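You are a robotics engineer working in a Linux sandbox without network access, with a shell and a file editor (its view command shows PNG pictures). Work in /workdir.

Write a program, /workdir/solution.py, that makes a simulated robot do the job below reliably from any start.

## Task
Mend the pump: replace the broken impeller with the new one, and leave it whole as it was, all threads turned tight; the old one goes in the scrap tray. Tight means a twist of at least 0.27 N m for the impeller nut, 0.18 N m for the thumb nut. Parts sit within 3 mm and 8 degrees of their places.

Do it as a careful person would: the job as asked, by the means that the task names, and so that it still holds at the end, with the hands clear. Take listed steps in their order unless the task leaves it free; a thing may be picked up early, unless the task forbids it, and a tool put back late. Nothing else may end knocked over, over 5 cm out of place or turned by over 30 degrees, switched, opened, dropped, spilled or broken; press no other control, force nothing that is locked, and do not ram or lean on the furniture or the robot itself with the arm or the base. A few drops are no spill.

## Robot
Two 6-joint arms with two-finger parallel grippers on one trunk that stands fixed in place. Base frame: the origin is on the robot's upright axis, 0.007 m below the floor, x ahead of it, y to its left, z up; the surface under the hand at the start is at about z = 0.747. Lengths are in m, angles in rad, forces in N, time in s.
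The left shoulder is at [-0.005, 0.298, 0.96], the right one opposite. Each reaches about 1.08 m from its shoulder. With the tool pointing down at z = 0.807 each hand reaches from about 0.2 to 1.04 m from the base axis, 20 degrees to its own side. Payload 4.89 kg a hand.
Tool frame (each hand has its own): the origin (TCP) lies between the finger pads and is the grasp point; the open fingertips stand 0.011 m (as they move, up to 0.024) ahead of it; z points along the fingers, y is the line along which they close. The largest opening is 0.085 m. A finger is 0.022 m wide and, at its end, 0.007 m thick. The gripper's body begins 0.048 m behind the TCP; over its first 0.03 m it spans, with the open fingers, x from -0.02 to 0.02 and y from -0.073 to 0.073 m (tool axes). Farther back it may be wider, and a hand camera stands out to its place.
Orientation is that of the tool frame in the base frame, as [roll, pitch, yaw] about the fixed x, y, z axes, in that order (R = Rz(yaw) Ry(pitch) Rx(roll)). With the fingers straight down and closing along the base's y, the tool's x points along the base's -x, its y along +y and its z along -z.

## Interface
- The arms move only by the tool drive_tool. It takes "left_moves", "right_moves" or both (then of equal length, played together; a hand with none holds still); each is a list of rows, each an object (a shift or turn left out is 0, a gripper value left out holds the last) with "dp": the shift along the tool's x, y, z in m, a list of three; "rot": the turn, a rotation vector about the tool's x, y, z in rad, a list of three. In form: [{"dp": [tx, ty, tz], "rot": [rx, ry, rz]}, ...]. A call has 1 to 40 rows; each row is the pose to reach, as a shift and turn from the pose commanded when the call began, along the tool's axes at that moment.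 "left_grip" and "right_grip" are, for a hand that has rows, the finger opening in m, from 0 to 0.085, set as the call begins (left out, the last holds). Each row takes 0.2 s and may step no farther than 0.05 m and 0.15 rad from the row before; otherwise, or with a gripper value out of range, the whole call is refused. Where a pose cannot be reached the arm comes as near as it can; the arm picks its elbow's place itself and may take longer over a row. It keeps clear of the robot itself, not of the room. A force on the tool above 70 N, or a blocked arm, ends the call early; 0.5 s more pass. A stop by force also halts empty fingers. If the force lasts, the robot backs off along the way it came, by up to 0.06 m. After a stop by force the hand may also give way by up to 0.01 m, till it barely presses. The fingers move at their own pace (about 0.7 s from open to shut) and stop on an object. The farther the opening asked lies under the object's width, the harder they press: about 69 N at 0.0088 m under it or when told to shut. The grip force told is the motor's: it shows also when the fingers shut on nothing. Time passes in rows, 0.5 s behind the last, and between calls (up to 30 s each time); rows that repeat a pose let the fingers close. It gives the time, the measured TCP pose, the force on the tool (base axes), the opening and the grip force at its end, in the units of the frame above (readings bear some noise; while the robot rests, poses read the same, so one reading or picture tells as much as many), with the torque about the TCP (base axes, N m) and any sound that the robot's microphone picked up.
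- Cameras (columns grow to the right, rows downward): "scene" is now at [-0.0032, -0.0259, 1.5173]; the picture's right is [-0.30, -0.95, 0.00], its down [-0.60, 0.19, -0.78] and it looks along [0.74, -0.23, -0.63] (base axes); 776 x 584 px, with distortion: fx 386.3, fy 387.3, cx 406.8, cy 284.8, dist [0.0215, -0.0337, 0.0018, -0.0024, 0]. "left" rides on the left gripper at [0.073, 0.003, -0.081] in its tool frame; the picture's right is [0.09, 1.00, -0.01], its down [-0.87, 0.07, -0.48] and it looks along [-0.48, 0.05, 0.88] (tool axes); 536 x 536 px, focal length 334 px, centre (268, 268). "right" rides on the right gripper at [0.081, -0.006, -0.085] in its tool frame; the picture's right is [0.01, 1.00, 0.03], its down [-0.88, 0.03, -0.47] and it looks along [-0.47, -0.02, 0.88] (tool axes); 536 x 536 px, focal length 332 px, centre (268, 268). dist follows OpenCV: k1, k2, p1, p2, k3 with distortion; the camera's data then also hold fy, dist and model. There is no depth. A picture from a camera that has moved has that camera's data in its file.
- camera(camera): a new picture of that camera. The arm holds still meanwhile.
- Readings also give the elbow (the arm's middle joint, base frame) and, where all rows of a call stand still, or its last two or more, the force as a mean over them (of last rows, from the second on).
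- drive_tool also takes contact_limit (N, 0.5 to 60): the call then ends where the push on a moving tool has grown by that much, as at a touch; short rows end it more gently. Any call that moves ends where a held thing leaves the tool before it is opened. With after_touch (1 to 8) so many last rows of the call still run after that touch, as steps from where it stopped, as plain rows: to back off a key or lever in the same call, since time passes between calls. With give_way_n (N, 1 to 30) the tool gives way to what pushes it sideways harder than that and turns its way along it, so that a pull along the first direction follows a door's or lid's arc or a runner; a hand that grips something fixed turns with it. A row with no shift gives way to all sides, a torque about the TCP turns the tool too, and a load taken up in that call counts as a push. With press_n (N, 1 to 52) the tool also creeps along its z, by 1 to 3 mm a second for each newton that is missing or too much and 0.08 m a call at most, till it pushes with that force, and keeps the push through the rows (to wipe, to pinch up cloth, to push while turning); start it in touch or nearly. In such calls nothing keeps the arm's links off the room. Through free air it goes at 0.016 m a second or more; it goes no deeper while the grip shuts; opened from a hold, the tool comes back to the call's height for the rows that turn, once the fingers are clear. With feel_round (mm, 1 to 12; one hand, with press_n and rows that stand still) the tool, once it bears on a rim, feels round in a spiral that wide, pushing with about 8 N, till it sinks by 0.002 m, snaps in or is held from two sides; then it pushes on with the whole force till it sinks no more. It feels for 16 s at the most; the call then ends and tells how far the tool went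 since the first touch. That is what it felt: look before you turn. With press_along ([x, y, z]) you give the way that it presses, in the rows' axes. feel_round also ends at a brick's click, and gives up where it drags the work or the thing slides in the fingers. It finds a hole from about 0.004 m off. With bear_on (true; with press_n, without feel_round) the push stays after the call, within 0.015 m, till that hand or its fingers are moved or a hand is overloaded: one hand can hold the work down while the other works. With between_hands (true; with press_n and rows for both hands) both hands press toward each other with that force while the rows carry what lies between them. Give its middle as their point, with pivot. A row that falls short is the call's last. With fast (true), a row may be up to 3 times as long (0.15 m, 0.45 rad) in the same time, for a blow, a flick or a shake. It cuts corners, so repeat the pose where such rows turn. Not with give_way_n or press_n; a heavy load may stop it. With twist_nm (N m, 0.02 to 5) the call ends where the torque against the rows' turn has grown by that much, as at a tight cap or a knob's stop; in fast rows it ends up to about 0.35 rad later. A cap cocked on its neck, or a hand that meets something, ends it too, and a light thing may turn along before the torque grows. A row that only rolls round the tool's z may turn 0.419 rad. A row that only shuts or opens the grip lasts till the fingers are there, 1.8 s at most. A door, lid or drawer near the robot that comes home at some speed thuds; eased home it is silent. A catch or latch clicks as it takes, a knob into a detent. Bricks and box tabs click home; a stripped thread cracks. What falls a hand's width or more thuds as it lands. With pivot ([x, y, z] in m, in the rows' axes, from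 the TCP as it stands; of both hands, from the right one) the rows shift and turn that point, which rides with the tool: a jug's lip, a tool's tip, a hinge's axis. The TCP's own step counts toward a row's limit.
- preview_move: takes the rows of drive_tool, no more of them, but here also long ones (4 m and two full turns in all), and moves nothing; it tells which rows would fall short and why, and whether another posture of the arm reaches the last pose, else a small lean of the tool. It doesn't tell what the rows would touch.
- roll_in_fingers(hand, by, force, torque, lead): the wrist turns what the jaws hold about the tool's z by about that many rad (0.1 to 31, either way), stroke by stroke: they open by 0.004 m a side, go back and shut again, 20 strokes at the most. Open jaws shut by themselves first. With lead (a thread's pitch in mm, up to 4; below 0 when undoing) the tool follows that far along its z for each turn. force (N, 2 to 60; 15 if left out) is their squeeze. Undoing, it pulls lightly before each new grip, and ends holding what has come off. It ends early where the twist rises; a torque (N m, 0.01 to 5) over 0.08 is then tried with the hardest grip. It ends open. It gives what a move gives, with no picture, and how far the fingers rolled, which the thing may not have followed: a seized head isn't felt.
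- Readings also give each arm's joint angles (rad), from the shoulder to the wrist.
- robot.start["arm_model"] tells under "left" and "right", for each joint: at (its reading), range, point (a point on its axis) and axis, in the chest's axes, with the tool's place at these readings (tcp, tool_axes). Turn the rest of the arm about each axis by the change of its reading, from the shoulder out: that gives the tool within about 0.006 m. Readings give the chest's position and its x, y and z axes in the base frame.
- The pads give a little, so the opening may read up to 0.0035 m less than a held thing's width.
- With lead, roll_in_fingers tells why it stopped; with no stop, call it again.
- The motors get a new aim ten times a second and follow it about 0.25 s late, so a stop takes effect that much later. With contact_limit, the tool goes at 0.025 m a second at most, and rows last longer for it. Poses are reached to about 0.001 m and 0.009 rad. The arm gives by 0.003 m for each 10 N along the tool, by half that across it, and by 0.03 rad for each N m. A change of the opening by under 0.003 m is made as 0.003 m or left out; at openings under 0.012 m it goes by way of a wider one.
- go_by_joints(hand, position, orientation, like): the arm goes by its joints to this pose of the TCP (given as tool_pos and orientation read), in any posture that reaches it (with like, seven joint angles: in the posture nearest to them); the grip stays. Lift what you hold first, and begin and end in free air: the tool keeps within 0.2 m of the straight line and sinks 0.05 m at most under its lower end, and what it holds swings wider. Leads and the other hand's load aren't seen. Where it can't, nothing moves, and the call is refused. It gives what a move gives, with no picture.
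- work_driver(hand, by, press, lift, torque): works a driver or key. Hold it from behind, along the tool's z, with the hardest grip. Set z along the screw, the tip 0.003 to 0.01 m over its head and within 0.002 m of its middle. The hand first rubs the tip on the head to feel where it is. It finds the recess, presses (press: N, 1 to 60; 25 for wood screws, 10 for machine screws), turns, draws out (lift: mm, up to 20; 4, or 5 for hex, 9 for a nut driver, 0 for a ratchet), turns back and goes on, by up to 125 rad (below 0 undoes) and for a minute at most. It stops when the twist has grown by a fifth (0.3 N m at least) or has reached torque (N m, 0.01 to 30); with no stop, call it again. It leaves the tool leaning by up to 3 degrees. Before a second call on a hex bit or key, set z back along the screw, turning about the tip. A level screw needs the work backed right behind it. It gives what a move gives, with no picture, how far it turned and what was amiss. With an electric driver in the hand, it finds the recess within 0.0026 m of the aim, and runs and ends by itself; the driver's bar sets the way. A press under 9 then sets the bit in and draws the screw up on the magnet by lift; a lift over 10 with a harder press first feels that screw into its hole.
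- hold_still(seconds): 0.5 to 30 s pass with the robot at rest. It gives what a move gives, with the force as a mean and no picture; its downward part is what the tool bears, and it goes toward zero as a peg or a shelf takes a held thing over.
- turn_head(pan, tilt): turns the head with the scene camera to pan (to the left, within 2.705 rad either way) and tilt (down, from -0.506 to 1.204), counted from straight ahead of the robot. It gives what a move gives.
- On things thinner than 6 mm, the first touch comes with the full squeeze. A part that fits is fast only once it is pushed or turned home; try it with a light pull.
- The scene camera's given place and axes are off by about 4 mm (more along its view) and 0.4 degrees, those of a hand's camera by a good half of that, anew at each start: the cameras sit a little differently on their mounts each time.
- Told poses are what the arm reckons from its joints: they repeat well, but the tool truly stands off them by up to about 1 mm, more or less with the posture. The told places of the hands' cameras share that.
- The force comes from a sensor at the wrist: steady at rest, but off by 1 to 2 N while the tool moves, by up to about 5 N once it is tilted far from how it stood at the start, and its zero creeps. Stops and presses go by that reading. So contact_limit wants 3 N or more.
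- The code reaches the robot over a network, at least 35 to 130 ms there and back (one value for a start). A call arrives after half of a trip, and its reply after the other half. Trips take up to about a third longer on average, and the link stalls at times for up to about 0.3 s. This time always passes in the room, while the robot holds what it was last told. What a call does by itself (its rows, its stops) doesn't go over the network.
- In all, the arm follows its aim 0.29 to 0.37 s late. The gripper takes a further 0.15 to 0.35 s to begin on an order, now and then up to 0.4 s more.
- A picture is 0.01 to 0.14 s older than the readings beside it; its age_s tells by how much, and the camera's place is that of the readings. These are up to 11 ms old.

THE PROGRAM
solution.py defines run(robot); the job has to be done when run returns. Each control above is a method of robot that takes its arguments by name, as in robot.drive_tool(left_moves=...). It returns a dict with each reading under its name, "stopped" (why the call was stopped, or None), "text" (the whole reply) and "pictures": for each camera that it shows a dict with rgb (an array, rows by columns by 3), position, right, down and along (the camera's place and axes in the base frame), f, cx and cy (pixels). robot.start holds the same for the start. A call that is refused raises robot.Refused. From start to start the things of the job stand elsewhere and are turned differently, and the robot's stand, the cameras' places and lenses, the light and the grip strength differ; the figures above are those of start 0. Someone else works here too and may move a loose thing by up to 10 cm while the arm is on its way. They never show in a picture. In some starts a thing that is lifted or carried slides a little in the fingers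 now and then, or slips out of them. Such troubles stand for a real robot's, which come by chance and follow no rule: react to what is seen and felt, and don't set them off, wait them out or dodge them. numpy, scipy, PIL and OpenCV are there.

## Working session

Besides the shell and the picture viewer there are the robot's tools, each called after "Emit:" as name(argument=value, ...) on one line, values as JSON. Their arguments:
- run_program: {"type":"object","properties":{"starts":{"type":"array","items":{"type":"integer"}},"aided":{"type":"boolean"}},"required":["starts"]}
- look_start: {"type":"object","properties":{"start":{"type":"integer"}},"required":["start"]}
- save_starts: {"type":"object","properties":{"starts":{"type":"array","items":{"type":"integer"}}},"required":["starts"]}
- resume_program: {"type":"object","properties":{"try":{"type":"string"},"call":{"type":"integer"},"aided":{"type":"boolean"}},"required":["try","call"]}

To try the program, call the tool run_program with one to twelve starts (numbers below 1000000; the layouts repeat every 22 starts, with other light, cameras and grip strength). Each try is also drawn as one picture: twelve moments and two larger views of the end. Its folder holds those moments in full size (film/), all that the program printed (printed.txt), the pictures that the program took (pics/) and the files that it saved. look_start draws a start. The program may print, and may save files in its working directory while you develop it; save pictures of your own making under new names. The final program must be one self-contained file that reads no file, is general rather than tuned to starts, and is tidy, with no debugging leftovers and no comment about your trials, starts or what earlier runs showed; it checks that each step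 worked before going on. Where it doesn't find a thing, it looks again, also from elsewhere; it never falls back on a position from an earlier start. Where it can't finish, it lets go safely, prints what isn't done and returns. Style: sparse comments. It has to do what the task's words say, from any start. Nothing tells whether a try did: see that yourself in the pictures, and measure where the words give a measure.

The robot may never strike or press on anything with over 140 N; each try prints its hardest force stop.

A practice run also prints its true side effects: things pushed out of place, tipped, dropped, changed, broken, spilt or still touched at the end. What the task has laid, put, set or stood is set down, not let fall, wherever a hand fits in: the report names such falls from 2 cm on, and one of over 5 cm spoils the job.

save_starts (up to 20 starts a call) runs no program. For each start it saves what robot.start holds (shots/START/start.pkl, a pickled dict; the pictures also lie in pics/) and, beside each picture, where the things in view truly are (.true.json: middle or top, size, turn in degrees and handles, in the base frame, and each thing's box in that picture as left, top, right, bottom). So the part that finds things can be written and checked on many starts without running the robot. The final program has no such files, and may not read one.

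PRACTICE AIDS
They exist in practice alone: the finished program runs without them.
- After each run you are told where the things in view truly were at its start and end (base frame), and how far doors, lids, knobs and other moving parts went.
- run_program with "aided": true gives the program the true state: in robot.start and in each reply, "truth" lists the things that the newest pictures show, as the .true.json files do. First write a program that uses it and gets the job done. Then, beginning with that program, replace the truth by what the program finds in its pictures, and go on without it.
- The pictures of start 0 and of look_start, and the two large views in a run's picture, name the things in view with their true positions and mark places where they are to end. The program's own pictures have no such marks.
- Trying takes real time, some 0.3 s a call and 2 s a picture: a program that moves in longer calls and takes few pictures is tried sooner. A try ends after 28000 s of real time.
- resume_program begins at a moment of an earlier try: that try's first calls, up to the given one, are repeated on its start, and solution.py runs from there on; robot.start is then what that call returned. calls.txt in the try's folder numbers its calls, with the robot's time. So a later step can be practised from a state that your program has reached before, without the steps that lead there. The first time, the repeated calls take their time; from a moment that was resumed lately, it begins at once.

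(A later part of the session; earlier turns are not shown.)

```bash
cd /workdir && sed -n 1,420p src/f_job.py
```

```text
PUMP_TOP = 0.1654
HOVER = 0.06
PROBES = np.r_[np.zeros((1, 3)), 0.8 * ring(3), -0.8 * ring(3), np.zeros((1, 3)), 1.6 * ring(8)] * MM
# Balls (x, y, z, radius in the tool frame) that enclose the gripper and its camera.
GRIPPER = np.array([[0, 0.035, -0.02, 0.02], [0, -0.035, -0.02, 0.02], [0, 0.045, -0.055, 0.028],
                    [0, -0.045, -0.055, 0.028], [0, 0, -0.09, 0.042], [0, 0, -0.13, 0.045], [0, 0, -0.18, 0.05],
                    [0.08, 0, -0.095, 0.035]])


class Part:
    def __init__(self, kind, y, z, mounted=True):
        self.kind, self.seat, self.mounted = kind, np.array([0, y, z]) * MM, mounted
        self.peg = np.array([0, y, 148.3 if y else 159]) * MM
        self.pose = None
        self.dropped = False


class Bench:
    """What is known of the table and the things on it, and the ways to look at them."""

    def __init__(self, robot):
        self.robot = robot
        readings = dict(robot.start)
        self.hands = [Hand(robot, side, readings) for side in ('left', 'right')]
        self.head = readings['head pan, tilt']
        self.table = 0.745
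        self.hand = self.pump = self.tray = None
        self.thumbs = [Part(THUMB, y, 138.3) for y in (STUD, -STUD)]
        self.cover, self.nut, self.washer = Part(COVER, 0, 112), Part(BRASS, 0, 147.4), Part(WASHER, 0, 144.3)
        self.old, self.new = Part(OLD, 0, 122.3), Part(NEW, 0, 122.3, mounted=False)
        self.parts = self.thumbs + [self.cover, self.nut, self.washer, self.old, self.new]

    def pump_shape(self, without=None):
        shape = BODY
        for part in self.parts[:3] if self.cover.mounted and without is not self.cover else self.parts:
            if part.mounted and part is not without:
                shape = shape.plus(part.kind.shape, part.seat)
        return shape

    def loose(self, without=None):
        return [part for part in self.parts if part.pose and not part.mounted and part is not without]

    def obstacles(self, without=None):
        """Upright cylinders (x, y, radius, height above the table) round the known things."""
        things = [[*self.pump.world([x, y, 0])[:2], r, h] for x, y, r, h in
                  ((0, 0, 0.064, PUMP_TOP), (0, 0.063, 0.016, 0.158), (0, -0.063, 0.016, 0.158), (0.065, 0, 0.022, 0.11))]
        things += [[*part.pose.pos[:2], part.kind.shape.radius, part.kind.shape.top] for part in self.loose(without)]
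        if self.tray is not None and without is not self.old:
            things.append([*self.tray[:2], 0.08, 0.028])
        return np.array(things)

    def room(self, tool, part):
        balls, things = tool.world(GRIPPER[:, :3])[:, None], self.obstacles(part)
        beside = np.maximum(norm(balls[..., :2] - things[:, :2]) - things[:, 2], 0)
        above = np.maximum(balls[..., 2] - self.table - things[:, 3], 0)
        return (np.minimum(np.hypot(beside, above).min(1), balls[:, 0, 2] - self.table) - GRIPPER[:, 3]).min()

    def posture(self, hand, places, part=None):
        """The turn of the tool, as upright as may be, with reach and room at these places; and its cost."""
        def cost(yaw, lean):
            rot = facing(yaw, lean)
            return 0.04 * abs(yaw) + lean + sum(20 * max(hand.strain(place, rot), 0)
                                                + 40 * max(0.008 - self.room(Pose(place, rot), part), 0)
                                                for place in places)

        best = min((cost(yaw, lean), yaw, lean) for yaw in np.arange(-10, 11) * 0.2 for lean in np.arange(7) * 0.1)
        return facing(*best[1:]), best[0]

    def travel(self, hand, pos, rot, grip=None):
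        for other in self.hands:
            if other is not hand:
                other.park()
        start = hand.aim
        if norm((pos - start.pos)[:2]) > 0.02 or norm(rotvec(start.rot.T @ rot)) > 0.3:
            near = norm(np.linspace(start.pos, pos, 30)[:, :2] - self.pump.pos[:2]).min() < 0.185
            hang = max(hand.held.pos[2], 0.024) if hand.load else 0.024
            height = self.table + (PUMP_TOP * self.pump.scale if near else 0.055) + hang + 0.014
            if start.pos[2] < height - 2 * MM:
                hand.go(at(start.pos, height))
            if pos[2] < height - 2 * MM:
                hand.go(at(pos, height), rot, grip=grip)
        hand.go(pos, rot, grip=grip)

    def look_at(self, hand, point, distance=HOVER, part=None, grip=None):
        rot, _ = self.posture(hand, [point + 0.03 * UP], part)
        self.travel(hand, hand.within_reach(point - distance * rot[:, 2], rot), rot, grip)
        return hand.view()

    def scene_views(self):
        """Pictures from the head: as it is, then with the arms out of the way and the head turned."""
        for attempt, pan in enumerate((0, 0, -0.3, 0.3)):
            if attempt:
                for hand in self.hands:
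                    hand.park()
                self.robot.turn_head(pan=self.head[0] + pan, tilt=self.head[1])
            view = View(self.robot.camera(camera='scene')['pictures']['scene'])
            keep(view)  #DBG
            yield view

    def free_spot(self, part, hands):
        """A bare place on the table near the pump that these hands reach."""
        radius = part.kind.shape.radius
        for view in self.scene_views():
            plan = Plan(view, self.table)
            _, patches = cv2.connectedComponents(cv2.erode(plan.bare.astype(np.uint8), None))
            away = norm(plan.cells - self.pump.pos)
            table = patches == np.bincount(patches[away < 0.25], minlength=2)[1:].argmax() + 1
            table = cv2.morphologyEx(table.astype(np.uint8), cv2.MORPH_CLOSE, np.ones((5, 5)))
            cells = plan.cells[(cv2.distanceTransform(table, cv2.DIST_L2, 3) * plan.step > radius + 0.025)
                               & (away > radius + 0.15) & (away < 0.45)]
            things = self.obstacles(part)
            space = (norm(cells[:, None, :2] - things[:, :2]) - things[:, 2]).min(1) - radius
            good = (space > 0.03) & (cells[:, 0] < self.pump.pos[0])
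            for hand in hands:
                good &= (hand.strain(cells + 0.22 * UP) < -0.02) & (cells[:, 0] > hand.shoulder[0] + 0.33)
            cost = norm(cells - self.pump.pos + [0.21, 0, 0]) + 10 * np.maximum(0.05 - space, 0)
            if len(hands) == 1:
                cost += 1.5 * np.maximum((cells[:, 1] - self.pump.pos[1]) * -np.sign(hands[0].shoulder[1]), 0)
            if good.any():
                return cells[good][cost[good].argmin()]
        raise Trouble('there is no free place on the table')

    def height_on_seat(self, views, part):
        """How far above its seat a part shows on the pump, or None if it is not there."""
        shape, seat = part.kind.shape, self.pump.carrying(Pose(part.seat))
        for view in views:
            view.blockers = [(self.pump_shape(part), self.pump)]
        trials = [seat.moved([0, 0, rise, 0, 0, 0]) for rise in np.arange(-1.5, 11 if part.kind.pitch else 4.1, 0.5) * MM]
        scores = [sum(support(view, shape, trial) for view in views) for trial in trials]
        best = trials[np.argmax(scores)]
        clear = np.mean([quality(view, shape, best) for view in views])
        colour = np.mean([colour_match(view, part.kind, best) for view in views])
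        note('seat', part.kind.name, 'rise', (best.pos - seat.pos)[2] / MM, 'q', clear, 'col', colour)  #DBG
        for view in views:
            view.blockers = []
        return (best.pos - seat.pos)[2] if clear > 0.38 and colour > 0.4 else None

    def inspect_pump(self, point, roll=np.pi / 2, height=HOVER, grip=None):
        """Hover over a point of the pump and fix its pose from two opposite sides; ends at the given roll."""
        hand = self.hand
        for attempt in range(4):
            rolls = np.clip(roll - np.copysign(np.pi, roll), -ROLL_LIMIT, ROLL_LIMIT), roll
            pos = self.pump.world(point) + height * UP
            self.travel(hand, pos, facing(hand.roll_at(pos, facing(0))[0] - np.clip(rolls[0], -0.5, 0.5)), grip)
            views = []
            for turn in rolls:
                hand.roll_to(turn)
                views.append(hand.view())
            shape, before = self.pump_shape(), self.pump
            guesses = [track(view, shape, before, 0.012)[0] for view in views]
            turn = pump_turn(views, shape, guesses)
            guesses = [track(view, shape, guess.turned(turn), 2 * MM, [0])[0] for view, guess in zip(views, guesses)]
            first, free = guesses[0], FREEDOMS[[0, 1, 5]]
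            pose = first.moved(fit_jointly(views, shape, guesses, lambda x: (first.moved(x @ free), 0.1 * x), 3) @ free)
            clear = np.mean([quality(view, shape, pose) for view in views])
            note('pump', pose.pos / MM, np.degrees(pose.yaw), 'moved', (pose.pos - before.pos) / MM, 'q', clear, [(g.pos - pose.pos)[:2] / MM for g in guesses])  #DBG
            if clear > 0.5:
                self.pump = pose
                if norm(pose.world(point) - before.world(point)) < 0.008:
                    return views
            else:
                self.seek_pump(0.09 + 0.05 * attempt)
        raise Trouble('the pump does not show clearly')

    def seek_pump(self, distance):
        shape = self.pump_shape()
        view = self.look_at(self.hand, self.pump.world([0, 0, PUMP_TOP]), distance)
        pose = search(view, shape, self.pump, 0.12)
        pose = track(view, shape, pose, 4 * MM)[0]
        pose, clear = track(view, shape, pose.turned(pump_turn([view], shape, [pose])), 2 * MM, [0])
        note('seek', pose.pos / MM, clear)  #DBG
        if clear > 0.38:
            self.pump = pose

    def spot_part(self, view, part, near=None):
        """The best sighting of a part standing on the table, or None."""
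        kind, best = part.kind, (0.45, None)
        places = [place for _, place in Plan(view, self.table + kind.shape.top / 2).spots(kind, 4)]
        for place in places + ([] if near is None else [near]):
            if any(norm((place - other.pose.pos)[:2]) < other.kind.blob + 0.004 for other in self.loose(part)):
                continue
            pose = Pose(at(place, self.table), spin(part.pose.yaw if part.pose else 0), self.pump.scale)
            pose = search(view, kind.shape, pose, 0.008 + 0.3 * kind.blob)
            pose, clear = track(view, kind.shape, pose, 2 * MM, np.radians(np.arange(-88, 90, 2)) if kind is COVER else None)
            colour = colour_match(view, kind, pose)
            note('  cand', kind.name, pose.pos / MM, 'q', clear, 'col', colour)  #DBG
            if colour > 0.4 and clear > best[0]:
                best = (clear, pose)
        return best[1]

    def places_to_look(self, part):
        if part.pose:
            yield part.pose.pos, HOVER
            yield part.pose.pos, 0.2
        for view in self.scene_views():
            for _, place in Plan(view, self.table + part.kind.shape.top / 2).spots(part.kind, 3):
                if norm((place - self.pump.pos)[:2]) < 0.5 and min(hand.strain(place) for hand in self.hands) < 0.12:
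                    yield place, 0.16
        for offset in 0.15 * ring(6):
            yield self.pump.pos + offset, 0.29

    def best_hand(self, places):
        return min(self.hands, key=lambda hand: (max(0, *(hand.strain(place) for place in places)), hand is not self.hand))

    def find(self, part, hand=None):
        """Find a loose part and end with a hand hovering right over it; gives that hand."""
        grip, top = part.kind.grip + 0.02, part.kind.shape.top * self.pump.scale
        for place, distance in self.places_to_look(part):
            for _ in range(4):
                point = at(place, self.table + top)
                eye = hand or self.best_hand([point + 0.03 * UP])
                pose = self.spot_part(self.look_at(eye, point, distance, part, grip), part, place)
                if pose is None:
                    break
                part.pose = pose
                if distance == HOVER and norm((pose.pos - place)[:2]) < 0.015:
                    part.dropped = False
                    return eye
                place, distance = pose.pos, HOVER
        raise Trouble(f'the {part.kind.name} is nowhere to be seen')

    def find_tray(self):
        for view in self.scene_views():
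            tray = tray_seen(view, self.table)
            if tray is not None:
                self.tray = tray
                return
        raise Trouble('the scrap tray is nowhere to be seen')


class Job(Bench):
    def __init__(self, robot):
        super().__init__(robot)
        self.home, self.drawn = None, np.zeros(3)

    def steps(self):
        steps = [('find the pump', self.survey, ())]
        steps += [(f'take off the {part.kind.name}', self.remove, (part,)) for part in self.parts[:5]]
        steps.append(('put the broken impeller in the scrap tray', self.scrap, (self.old,)))
        steps += [(f'fit the {part.kind.name}', self.mount, (part,))
                  for part in (self.new, self.washer, self.nut, self.cover, *self.thumbs)]
        return steps + [('leave the pump where it stood', self.put_back, ())]

    def touch(self, point, doubt):
        """The height of the surface at a point, felt with the fingertips."""
        hand = self.hand
        rot, _ = self.posture(hand, [point + 0.04 * UP])
        tips = tip_length(0.024) * rot[:, 2] - 0.011 * norm(rot[:2, 2]) * UP
        self.travel(hand, point - tips + doubt * UP, rot, 0.024)
        hand.grip(0.024)
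        if not hand.lower(2 * doubt, 1.6 * MM):
            raise Trouble('the fingertips met no surface')
        height = (hand.pose.pos + tips)[2]
        hand.go(hand.aim.pos + 0.02 * UP)
        note('touch', height / MM)  #DBG
        return height

    def pump_strain(self, hand, shift=0.0):
        return max(hand.strain(self.pump.world(part.seat) + shift + 0.07 * UP) for part in self.thumbs)

    def survey(self):
        for hand in self.hands:
            hand.park()
        self.pump = next((pose for view in self.scene_views() for pose in pumps_seen(view, self.table)), None)
        if self.pump is None:
            raise Trouble('the pump is nowhere to be seen')
        self.find_tray()
        hand = self.hand = min(self.hands, key=self.pump_strain)
        self.table = self.touch(self.free_spot(self.new, [hand]), 0.028)
        for _ in range(4):
            seen = pumps_seen(self.look_at(hand, at(self.pump.pos, self.table + PUMP_TOP), 0.08, grip=0.06), self.table)
            if not seen:
                raise Trouble('the pump is not where it was seen')
            self.pump = track(hand.view(), self.pump_shape(), seen[0], 0.008, [0])[0]
            top = self.touch(self.pump.world([0, 0, PUMP_TOP]), 0.018)
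            self.pump = self.pump._replace(scale=(top - self.table) / PUMP_TOP)
            note('scale', self.pump.scale, 'strain', self.pump_strain(hand))  #DBG
            if self.pump_strain(hand) < 0.008:
                return self.calibrate()
            self.draw_pump_near()
        raise Trouble('the pump stays out of reach')

    def calibrate(self):
        hand, shape, views = self.hand, self.pump_shape(), []
        self.travel(hand, self.pump.world([0, 0, PUMP_TOP]) + 0.05 * UP, facing(0), 0.085)
        for roll in np.array([3, 1, -1, -3]) * np.pi / 4:
            hand.roll_to(roll)
            views.append(hand.view())
        guesses = [track(view, shape, self.pump, 0.014, np.radians([-3, 0, 3]))[0] for view in views]
        fix, pose = calibrate(views, shape, self.pump, guesses)
        clear = np.mean([quality(view, shape, pose) for view in views])
        note('fix', fix / MM, pose.pos / MM, np.degrees(pose.yaw), 'q', clear)  #DBG
        if clear < 0.5:
            raise Trouble('the pump does not show clearly')
        if abs(pump_turn(views, shape, [pose] * 4)) > np.pi / 2:
            pose = pose.turned(np.pi)
        hand.fix, self.pump, self.home = fix, pose, pose._replace(pos=pose.pos - self.drawn)

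    def draw_pump_near(self):
        shifts = [shift for shift in grid(0.25, 0.01).reshape(-1, 3) if self.pump_strain(self.hand, shift) < -0.01
                  and abs(shift[1]) <= -0.5 * shift[0]]
        if not shifts:
            raise Trouble('the pump is out of reach')
        shift = min(shifts, key=lambda shift: norm(shift) + 5 * max(0.19 - norm((self.pump.pos + shift - self.tray)[:2]), 0))
        self.drawn = self.drawn + self.carry_pump(shift)

    def carry_pump(self, shift, turn=0.0):
        """Lift the closed pump by its neck just clear of the table, and shift and turn it; gives the shift made."""
        hand, neck = self.hand, self.pump.world([0, 0, PUMP_TOP])
        rot, _ = self.posture(hand, [neck + 0.04 * UP, neck + shift + 0.04 * UP])
        self.travel(hand, neck - 0.05 * rot[:, 2], rot, COVER.grip + 0.02)
        self.pump = track(hand.view(), self.pump_shape(), self.pump, 0.01, [0])[0]
        self.clasp(hand, self.cover, self.pump.carrying(Pose(self.cover.seat)), rot)
        hand.grip(0)
        start, level = hand.aim.pos, hand.pose.pos[2]
        for rise in np.arange(6, 19, 2) * MM:
            hand.work(start + rise * UP, step=2 * MM)
            if hand.pose.pos[2] > level + 1.5 * MM:
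                break
        if hand.holding:
            shares = np.linspace(0, 1, 25)[1:, None]
            hand.drive(hand.aim.pos + shares * shift, shares * turn * rot[2], contact_limit=25)
        hand.work(at(hand.aim.pos, start[2]), step=1.5 * MM)
        shift = at(hand.aim.pos - start, 0)
        self.pump = self.pump.moved([*shift, 0, 0, turn])
        hand.release(COVER.grip + 0.016)
        hand.go(hand.aim.pos - 0.04 * rot[:, 2])
        return shift

    def put_back(self):
        for _ in range(5):
            shift, turn = self.home.pos - self.pump.pos, wrap(self.home.yaw - self.pump.yaw)
            if abs(turn) > 0.08:
                self.carry_pump(0 * shift, turn)
            elif norm(shift) > 0.005:
                self.carry_pump(shift)
            else:
                return
            self.seek_pump(0.07)
        raise Trouble('the pump does not come back to its place')

    def clasp(self, hand, part, pose, rot):
        """From above, shut the fingers on an upright part."""
        kind, width = part.kind, part.kind.grip * pose.scale
        level = pose.world([0, 0, kind.shape.top]) - tip_length(width) * rot[:, 2] + 0.009 * norm(rot[:2, 2]) * UP
        hand.go(level + 0.006 * UP, rot, step=0.012, grip=width + (0.009 if kind is WASHER else 0.014))
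        hand.settle(level + 0.006 * UP, rot)
        goal = level - kind.depth * pose.scale * UP
        if kind is WASHER and not part.mounted:
            hand.lower(0.014)
        else:
            hand.go(goal, rot, step=0.003, contact_limit=5)
        if hand.pose.pos[2] > level[2] - 0.4 * kind.depth:
            raise Trouble(f'the fingers landed on the {kind.name}')
        hand.grip(width - 0.007)
        if not hand.holding or abs(hand.gap - width) > 0.005:
            raise Trouble(f'the fingers missed the {kind.name}')

    def take_up(self, hand, part, pose):
        held = hand.pose.relative(pose)
        hand.load, hand.held = part, held._replace(pos=held.pos * [1, 0, 1])
        part.mounted, part.pose = False, None

    def in_fingers(self, hand, view):
        """Where the held part shows in the tool frame, if it shows clearly."""
        kind, view.blockers = hand.load.kind, []
        pose, clear = track(view, kind.shape, view.tool.carrying(hand.held), 6 * MM,
                            np.radians(np.arange(-9, 10, 1.5)) if kind is COVER else None)
        seen = view.tool.relative(pose)
        note('held', kind.name, hand.held.pos / MM, 'seen', (seen.pos - hand.held.pos) / MM, np.degrees(rotvec(seen.rot @ hand.held.rot.T)[2]), 'q', clear)  #DBG
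        return seen if clear > 0.4 else None

    def pick(self, hand, part, rots):
        """Pick a part off the table; a first grip across the last one centres it."""
        pose = part.pose
        for count, rot in enumerate(rots):
            if count:
                hand.release(part.kind.grip * pose.scale + 0.009)
                hand.go(hand.aim.pos + 0.004 * UP)
                hand.roll_to(hand.roll_at(hand.aim.pos, rot)[0])
            self.clasp(hand, part, pose, rot)
            across = hand.pose.rot[:, 1]
            pose = part.pose = pose._replace(pos=pose.pos - hand.pose.local(pose.pos)[1] * at(across, 0))
        self.take_up(hand, part, pose)
        hand.go(hand.aim.pos + 0.02 * UP, step=0.006)
        seen = self.in_fingers(hand, hand.view())
        if seen and len(rots) == 1:
            hand.held = seen

    def set_down(self, hand, place, rot=None):
        part = hand.load
        if rot is None:
            rot = facing(self.pump.yaw if part.kind is COVER else 0)
        pos = place - rot @ hand.held.pos
        self.travel(hand, pos + 0.03 * UP, rot)
        hand.go(pos + 0.011 * UP, rot, step=0.01)
        if not hand.lower(0.024, 1.5 * MM):
            raise Trouble(f'the {part.kind.name} met nothing to stand on')
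        part.pose = Pose(at(hand.pose.world(hand.held.pos), place[2]), spin(hand.pose.carrying(hand.held).yaw), self.pump.scale)
        hand.release(hand.gap + 0.014)
        hand.go(hand.aim.pos + 0.04 * UP, step=0.015)

    def fetch(self, part):
        """Get a loose part into the working hand, upright and centred."""
        for _ in range(4):
            hand = self.find(part)
            point = part.pose.world([0, 0, part.kind.shape.top]) + 0.015 * UP
            rots = [facing(part.pose.yaw)] if part.kind is COVER else [facing(-np.pi / 4), facing(np.pi / 4)]
            if hand is self.hand and hand.strain(point) < 0 and all(self.room(Pose(point, rot), part) > 0.003 for rot in rots):
                return self.pick(hand, part, rots)
            rot, _ = self.posture(hand, [point], part)
            self.pick(hand, part, [rot])
            self.set_down(hand, self.free_spot(part, [hand, self.hand]), rot)
        raise Trouble(f'the {part.kind.name} stays out of reach')

    def tug(self):
        """Pull lightly on what the fingers hold; true if it stays."""
        hand = self.hand
```

```bash
cd /workdir && sed -n 420,710p src/f_job.py; cat src/z_dev.py
```

```text
        hand = self.hand
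        level = hand.pose.pos[2]
        hand.work(at(hand.aim.pos, level + 2.6 * MM))
        fast = hand.pose.pos[2] < level + 1.2 * MM
        if fast:
            hand.work(at(hand.aim.pos, level))
        return fast

    def seat_level(self, part):
        """The tool's height when it grips a part on its seat."""
        return self.pump.world(part.seat + (part.kind.shape.top - part.kind.depth) * UP)[2] + tip_length(part.kind.grip)

    def regrip(self, part, roll):
        hand, width = self.hand, part.kind.grip * self.pump.scale
        pos = at((hand.pose.pos + hand.aim.pos) / 2, max(hand.pose.pos[2], self.seat_level(part)))
        hand.release(width + 0.008)
        if norm(hand.aim.rot[:2, 2]) > 0.008:
            hand.go(pos, facing(hand.aim.yaw))
        hand.roll_to(roll, pos)
        hand.grip(width - 0.007)
        if not hand.holding:
            raise Trouble(f'the fingers lost the {part.kind.name}')
        return hand.gap

    def stroke(self, part, roll, **options):
        hand = self.hand
        turn = roll - hand.roll
        return hand.work(at(hand.aim.pos, hand.pose.pos[2] - part.kind.pitch * turn / (2 * np.pi)), turn, **options)

    @contextmanager
    def bearing_down(self, part, share=1.0, lean=0.0):
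        """Hold the pump on the table through the gripped nut, leaning toward the pump's middle."""
        hand = self.hand
        tilt = lean * np.cross(unit(self.pump.rot @ at(part.seat, 0)), UP)

        def shift(turn, by):
            lever = 0.019 * hand.aim.rot[:, 2]
            hand.drive([hand.aim.pos + lever - turned(turn) @ lever + by], [turn @ hand.aim.rot])

        hand.grip(0)
        inward = unit(at(hand.shoulder - hand.aim.pos, 0))
        shift(tilt, share * part.kind.press / STIFFNESS * (0.08 * inward - UP))
        note('bear', hand.wrench)  #DBG
        if norm(hand.wrench[:2]) > 1:
            hand.twist(0)
            note('bear', hand.wrench)  #DBG
        yield
        shift(-tilt, hand.pose.pos - hand.aim.pos)

    def undo(self, part, pose):
        """Unscrew the gripped nut; gives its pose once it is free."""
        hand = self.hand
        level = hand.pose.pos[2]
        with self.bearing_down(part, 0.5):
            hand.twist(-0.8)
        if hand.pose.pos[2] < level - 0.6 * MM:
            self.regrip(part, ROLL_LIMIT)
        for _ in range(14):
            self.stroke(part, -ROLL_LIMIT)
            foot = pose.pos[2] + hand.pose.pos[2] - level
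            if foot > self.pump.world(part.seat)[2] + 3 * part.kind.pitch and not self.tug():
                return pose._replace(pos=at(hand.pose.pos, pose.pos[2] + hand.pose.pos[2] - level))
            self.regrip(part, ROLL_LIMIT)
        raise Trouble(f'the {part.kind.name} does not come off')

    def grip_roll(self, part):
        if part.kind is COVER:
            return self.hand.roll_at(self.pump.pos, facing(self.pump.yaw))[0]
        return ROLL_LIMIT if part.kind.pitch else 1.0

    def check_seat(self, part):
        views = self.inspect_pump(at(part.seat, 0.155), self.grip_roll(part), grip=part.kind.grip + 0.02)
        rise = self.height_on_seat(views, part)
        if rise is not None:
            part.mounted, part.dropped = True, False
        return rise

    def take_off(self, part):
        """Lift a part off the pump; false if it is no longer on it."""
        hand = self.hand
        rise = self.check_seat(part) if part.mounted or part.dropped else None
        if not part.mounted:
            return False
        pose = self.pump.carrying(Pose(part.seat + max(rise or 0, 0) * UP * bool(part.kind.pitch)))
        self.clasp(hand, part, pose, facing(hand.aim.yaw))
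        if part.kind.pitch:
            pose = self.undo(part, pose)
        self.take_up(hand, part, pose)
        if hand.go(hand.aim.pos + (self.pump.world(part.peg)[2] + 0.006 - pose.pos[2]) * UP, step=0.004, contact_limit=10):
            hand.load, part.mounted = None, True
            raise Trouble(f'the {part.kind.name} is stuck')
        hand.go(hand.aim.pos + 0.012 * UP)
        if abs(hand.roll) > 1.5:
            hand.roll_to(0)
        self.in_fingers(hand, hand.view())  #DBG
        return True

    def remove(self, part):
        if self.take_off(part):
            self.set_down(self.hand, self.free_spot(part, [self.hand]))
        elif part.dropped:
            self.find(part)

    def scrap(self, part):
        hand = self.hand
        self.take_off(part)
        if hand.load and hand.strain(self.tray + 0.2 * UP) > 0:
            self.set_down(hand, self.free_spot(part, self.hands))
        rot = facing(0)
        if not hand.load:
            hand = self.best_hand([self.tray + 0.06 * UP])
            self.find(part, hand)
            rot, _ = self.posture(hand, [part.pose.pos + 0.04 * UP, self.tray + 0.04 * UP, self.tray + 0.11 * UP], part)
            self.pick(hand, part, [rot])
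        for _ in range(3):
            beside = 0.05 * rot[:, 1] * np.sign(hand.shoulder[1] - self.tray[1])
            self.travel(hand, hand.within_reach(self.tray + 0.16 * UP - rot @ hand.held.pos + beside, rot), rot)
            tray = tray_seen(hand.view(), self.table)
            note('tray', self.tray / MM, tray is not None and tray / MM)  #DBG
            if tray is None:
                self.find_tray()
            else:
                self.tray, before = tray, self.tray
                if norm(tray - before) < 0.04:
                    break
        if hand.strain(self.tray + 0.04 * UP, rot) > 0.02:
            raise Trouble('the scrap tray is out of reach')
        self.set_down(hand, at(self.tray, self.table + 0.004), rot)
        view = self.look_at(hand, self.tray, 0.15, part, 0.085)
        tray = tray_seen(view, self.table)
        pose, clear = track(view, part.kind.shape, part.pose, 0.01)
        note('tray after', tray is not None and tray / MM, pose.pos / MM, clear)  #DBG
        if tray is None or clear < 0.45 or norm((pose.pos - tray)[:2]) > 0.025:
            raise Trouble('the broken impeller is not in the scrap tray')

    def put_on(self, part):
        """Slide the held part onto its shaft or studs, or start it on its thread."""
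        hand, kind = self.hand, part.kind
        roll = -ROLL_LIMIT if kind.pitch else self.grip_roll(part)
        views = self.inspect_pump(at(part.seat, 0.159), roll, hand.held.pos[2] + 0.024)
        seen = self.in_fingers(hand, views[1]) or self.in_fingers(hand, views[0])
        if seen is None or norm(seen.pos - hand.held.pos) > 2.2 * MM:
            raise Trouble(f'the {kind.name} has slid in the fingers')
        turn = wrap(self.pump.yaw - hand.aim.carrying(seen).yaw, np.pi) if kind is COVER else 0
        rot = facing(hand.aim.yaw + turn)
        mouth = self.pump.world(at(part.seat, 0.1483) if kind is COVER else part.peg) - rot @ hand.held.pos
        needed = 2 * MM if kind.pitch else 0.008
        for offset in PROBES:
            hand.go(mouth + offset + 0.004 * UP, rot, step=0.008)
            hand.settle(mouth + offset + 0.004 * UP, rot)
            hand.lower(0.015)
            depth = mouth[2] - hand.pose.pos[2]
            note('sunk', depth / MM, offset / MM)  #DBG
            if depth > needed and (self.start_thread(part) if kind.pitch else self.push_home(part, rot)):
                hand.load, part.mounted = None, True
                return
            if kind.pitch:
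                needed = min(needed, depth + 2.8 * MM)
            if depth > needed:
                hand.go(at(hand.aim.pos, mouth[2] + 0.004), step=0.004)
        raise Trouble(f'the {kind.name} does not go on')

    def push_home(self, part, rot):
        hand = self.hand
        level = (self.pump.world(part.seat) - rot @ hand.held.pos)[2]
        hand.go(at(hand.aim.pos, level + 0.003), rot, step=0.003, contact_limit=8)
        hand.go(hand.aim.pos - 0.01 * UP, step=MM, contact_limit=5)
        note('seated', (hand.pose.pos[2] - level) / MM)  #DBG
        return hand.pose.pos[2] < level + 0.005

    def start_thread(self, part):
        hand = self.hand
        self.stroke(part, ROLL_LIMIT, press_n=4)
        hand.aim = hand.aim.moved([0, 0, -1.6 * MM, 0, 0, 0])
        return self.tug()

    def run_down(self, part):
        """Turn the gripped nut till it meets its seat."""
        hand = self.hand
        for _ in range(10):
            self.regrip(part, -ROLL_LIMIT)
            left = hand.pose.pos[2] - self.seat_level(part)
            note('left', left / MM)  #DBG
            if left > 2.5 * MM:
                seated = self.stroke(part, ROLL_LIMIT, twist_nm=0.13)
            else:
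                with self.bearing_down(part, 0.45):
                    seated = hand.work(hand.aim.pos, ROLL_LIMIT - hand.roll, twist_nm=0.1, pace=0.15)
            if seated:
                return
        raise Trouble(f'the {part.kind.name} does not come to its seat')

    def nip_up(self, part):
        """Tighten a seated nut with a swift turn, which the pump's mass helps to resist; gives the twist felt."""
        hand, kind = self.hand, part.kind
        rolls = wrap(self.grip_roll(self.cover), np.pi) - np.array([0.76, 0.5, 0.24])
        gaps = np.array([self.regrip(part, roll) for roll in rolls])
        # The narrowest grip lies on the nut's flats, where the pads slip least.
        self.regrip(part, rolls[1] + np.angle(-gaps @ np.exp(2j * np.pi * np.arange(-1, 2) / 3)) / 8)
        note('flats', gaps / MM, hand.gap / MM)  #DBG
        hand.work(hand.aim.pos, -0.85)
        with self.bearing_down(part, lean=0.035):
            twists = [0.0]
            for count, turn in enumerate([1.22] + [0.07] * 9):
                twists.append(hand.twist(turn))
                if min(twists[-2:]) > kind.torque * (1.75 - 0.05 * count):
                    break
            note('twists', twists, hand.idle[5], hand.wrench)  #DBG
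        return sorted(twists)[-2]

    def tighten(self, part):
        for attempt, margin in enumerate((1.3, 1.2, 1.1)):
            if attempt:
                self.ease_off(part)
            self.run_down(part)
            if self.nip_up(part) > margin * part.kind.torque:
                return
        raise Trouble(f'the {part.kind.name} does not get tight')

    def ease_off(self, part):
        with self.bearing_down(part, lean=0.035):
            self.hand.twist(-1.22)

    def mount(self, part):
        hand, kind = self.hand, part.kind
        rise = self.check_seat(part) if part.mounted or part.dropped else None
        if rise is None:
            part.mounted = False
            self.fetch(part)
            self.put_on(part)
        elif kind.pitch:
            self.clasp(hand, part, self.pump.carrying(Pose(part.seat + rise * UP)), facing(hand.aim.yaw))
            if rise < 3 * MM:
                self.ease_off(part)
        if kind.pitch:
            self.tighten(part)
        self.withdraw(hand)
        rise = self.check_seat(part)
        if rise is None or rise > 2 * MM:
            raise Trouble(f'the {kind.name} is not on its seat')

    def withdraw(self, hand):
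        if hand.holding:
            hand.release(hand.gap + 0.012)
        if not hand.parked and hand.aim.pos[2] < self.table + 0.2:
            hand.go(hand.aim.pos + 0.03 * UP, step=0.012)

    def let_go(self):
        """Set down whatever is held and lift the fingers clear."""
        for hand in self.hands:
            try:
                if hand.load:
                    hand.go(hand.aim.pos + 0.02 * UP, step=0.005)
                    self.set_down(hand, self.free_spot(hand.load, [hand]), spin(-hand.aim.yaw) @ hand.aim.rot)
                else:
                    self.withdraw(hand)
            except (Trouble, self.robot.Refused) as trouble:
                print(f'While letting go: {trouble}.')

    def persist(self, step, arguments):
        for _ in range(5):
            try:
                step(*arguments)
                return True
            except (Trouble, self.robot.Refused) as trouble:
                print(f'Hitch: {trouble}.')
                note('HITCH', str(trouble))  #DBG
                self.let_go()
        return False


def run(robot):
    job = Job(robot)
    job = restore(job)  #DBG
    steps = job.steps()
    steps = steps[getattr(job, 'done', 0):]  #DBG
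    while steps and job.persist(*steps[0][1:]):
        steps.pop(0)
        if checkpoint(job, steps): return  #DBG
    for hand in job.hands:
        job.persist(hand.park, ())
    print('Not done: ' + '; '.join(step[0] for step in steps) + '.' if steps else 'The pump is mended.')


import time as _time, pickle as _pickle, sys as _sys, base64 as _b64, traceback as _tb
_T0 = _time.time(); _N = {'call': 0, 'view': 0}; _LAST = {}
def _f(a):
    if isinstance(a, (list, tuple)): return '[' + ','.join(_f(x) for x in a) + ']'
    if isinstance(a, np.ndarray): return _f(a.tolist())
    if isinstance(a, float): return f'{a:.3f}' if abs(a) < 1.05 else f'{a:.2f}' if abs(a) < 10 else f'{a:.1f}'
    return str(a)
def note(*a):
    with open('log.txt', 'a') as f: print('#', *[_f(x) for x in a], file=f)
def trace(h, o):
    names = [fr.name for fr in _tb.extract_stack()[-5:-2]]
    r = h.readings; e = np.round((h.pose.pos - h.aim.pos) * 1e4).astype(int)
    with open('log.txt', 'a') as f:
        print(f"{_N['call']} {_time.time()-_T0:.0f}s t={r['time']} {'.'.join(names[-3:])} {h.side[0]} p={r[h.side+'_tool_pos']} e={e.tolist()} z={np.round(h.pose.rot[:2,2]*1000).astype(int).tolist()} roll={h.roll:.2f} F={r[h.side+'_ft_force']} Tz={r[h.side+'_ft_torque'][2]} g={h.gap} gf={r[h.side+'_grasp_force']}".replace(', ', ','), file=f)
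        for l in r['text'].split('\n'):
            if not l.startswith(('left', 'right', 'time', 'chest', 'head')): print('      >', l[:240], file=f)
def keep(view, hand=None):
    _N['view'] += 1
    pic = dict(_LAST['pic']); pic['rgb'] = None
    _pickle.dump(dict(pic=pic, call=_N['call'], truth=_LAST.get('truth'), **(dict(p=view.tool.pos, R=view.tool.rot, gap=view.gap, fix=hand.fix, load=hand.load and hand.load.kind.name, held=hand.held and tuple(hand.held)) if hand else {})), open(f"v{_N['call']:04d}.pkl", 'wb'))
    note('view', _N['call'], hand.side if hand else 'scene')
def _state(job):
    P = lambda p: p and tuple(p)
    return dict(done=job.done, table=job.table, pump=P(job.pump), tray=job.tray, home=P(job.home), head=job.head, hand=job.hands.index(job.hand), model=job.hands[0].readings['arm_model'],
                parts=[(p.mounted, P(p.pose), p.dropped) for p in job.parts], hands=[(P(h.aim), h.fix, h.parked, h.sense) for h in job.hands])
def checkpoint(job, steps):
    job.done = len(job.steps()) - len(steps)
    note('=== DONE', job.done, job.steps()[job.done - 1][0], 'call', _N['call'], f'{_time.time()-_T0:.0f}s')
    _pickle.dump(dict(_state(job), call=_N['call']), open(f'state{job.done}.pkl', 'wb'))
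    return job.done >= STOP
def restore(job):
    if STATE:
        s = _pickle.loads(_b64.b64decode(STATE)); P = lambda p: p and Pose(*p)
        job.done, job.table, job.pump, job.tray, job.home, job.head, job.hand = s['done'], s['table'], P(s['pump']), s['tray'], P(s['home']), s['head'], job.hands[s['hand']]
        for p, (m, q, d) in zip(job.parts, s['parts']): p.mounted, p.pose, p.dropped = m, P(q), d
        for h, (a, f, k, n) in zip(job.hands, s['hands']): h.aim, h.fix, h.parked, h.sense = P(a), f, k, n
    return job
class _Spy:
    def __init__(s, robot):
        s._r, s.Refused, s.start = robot, robot.Refused, robot.start
        if STATE:
            st = _pickle.loads(_b64.b64decode(STATE)); _N['call'] = st['call']
            s.start = dict(s.hold_still(seconds=0.5), arm_model=st['model'])
    def __getattr__(s, name):
        def call(**kw):
            _N['call'] += 1
            r = getattr(s._r, name)(**kw)
            if name == 'camera': _LAST.update(pic=r['pictures'][kw['camera']], truth=r.get('truth'))
            return r
        return call
_run = run
def run(robot):
    try: _run(_Spy(robot))
    except Exception:
        note(_tb.format_exc()); raise
```

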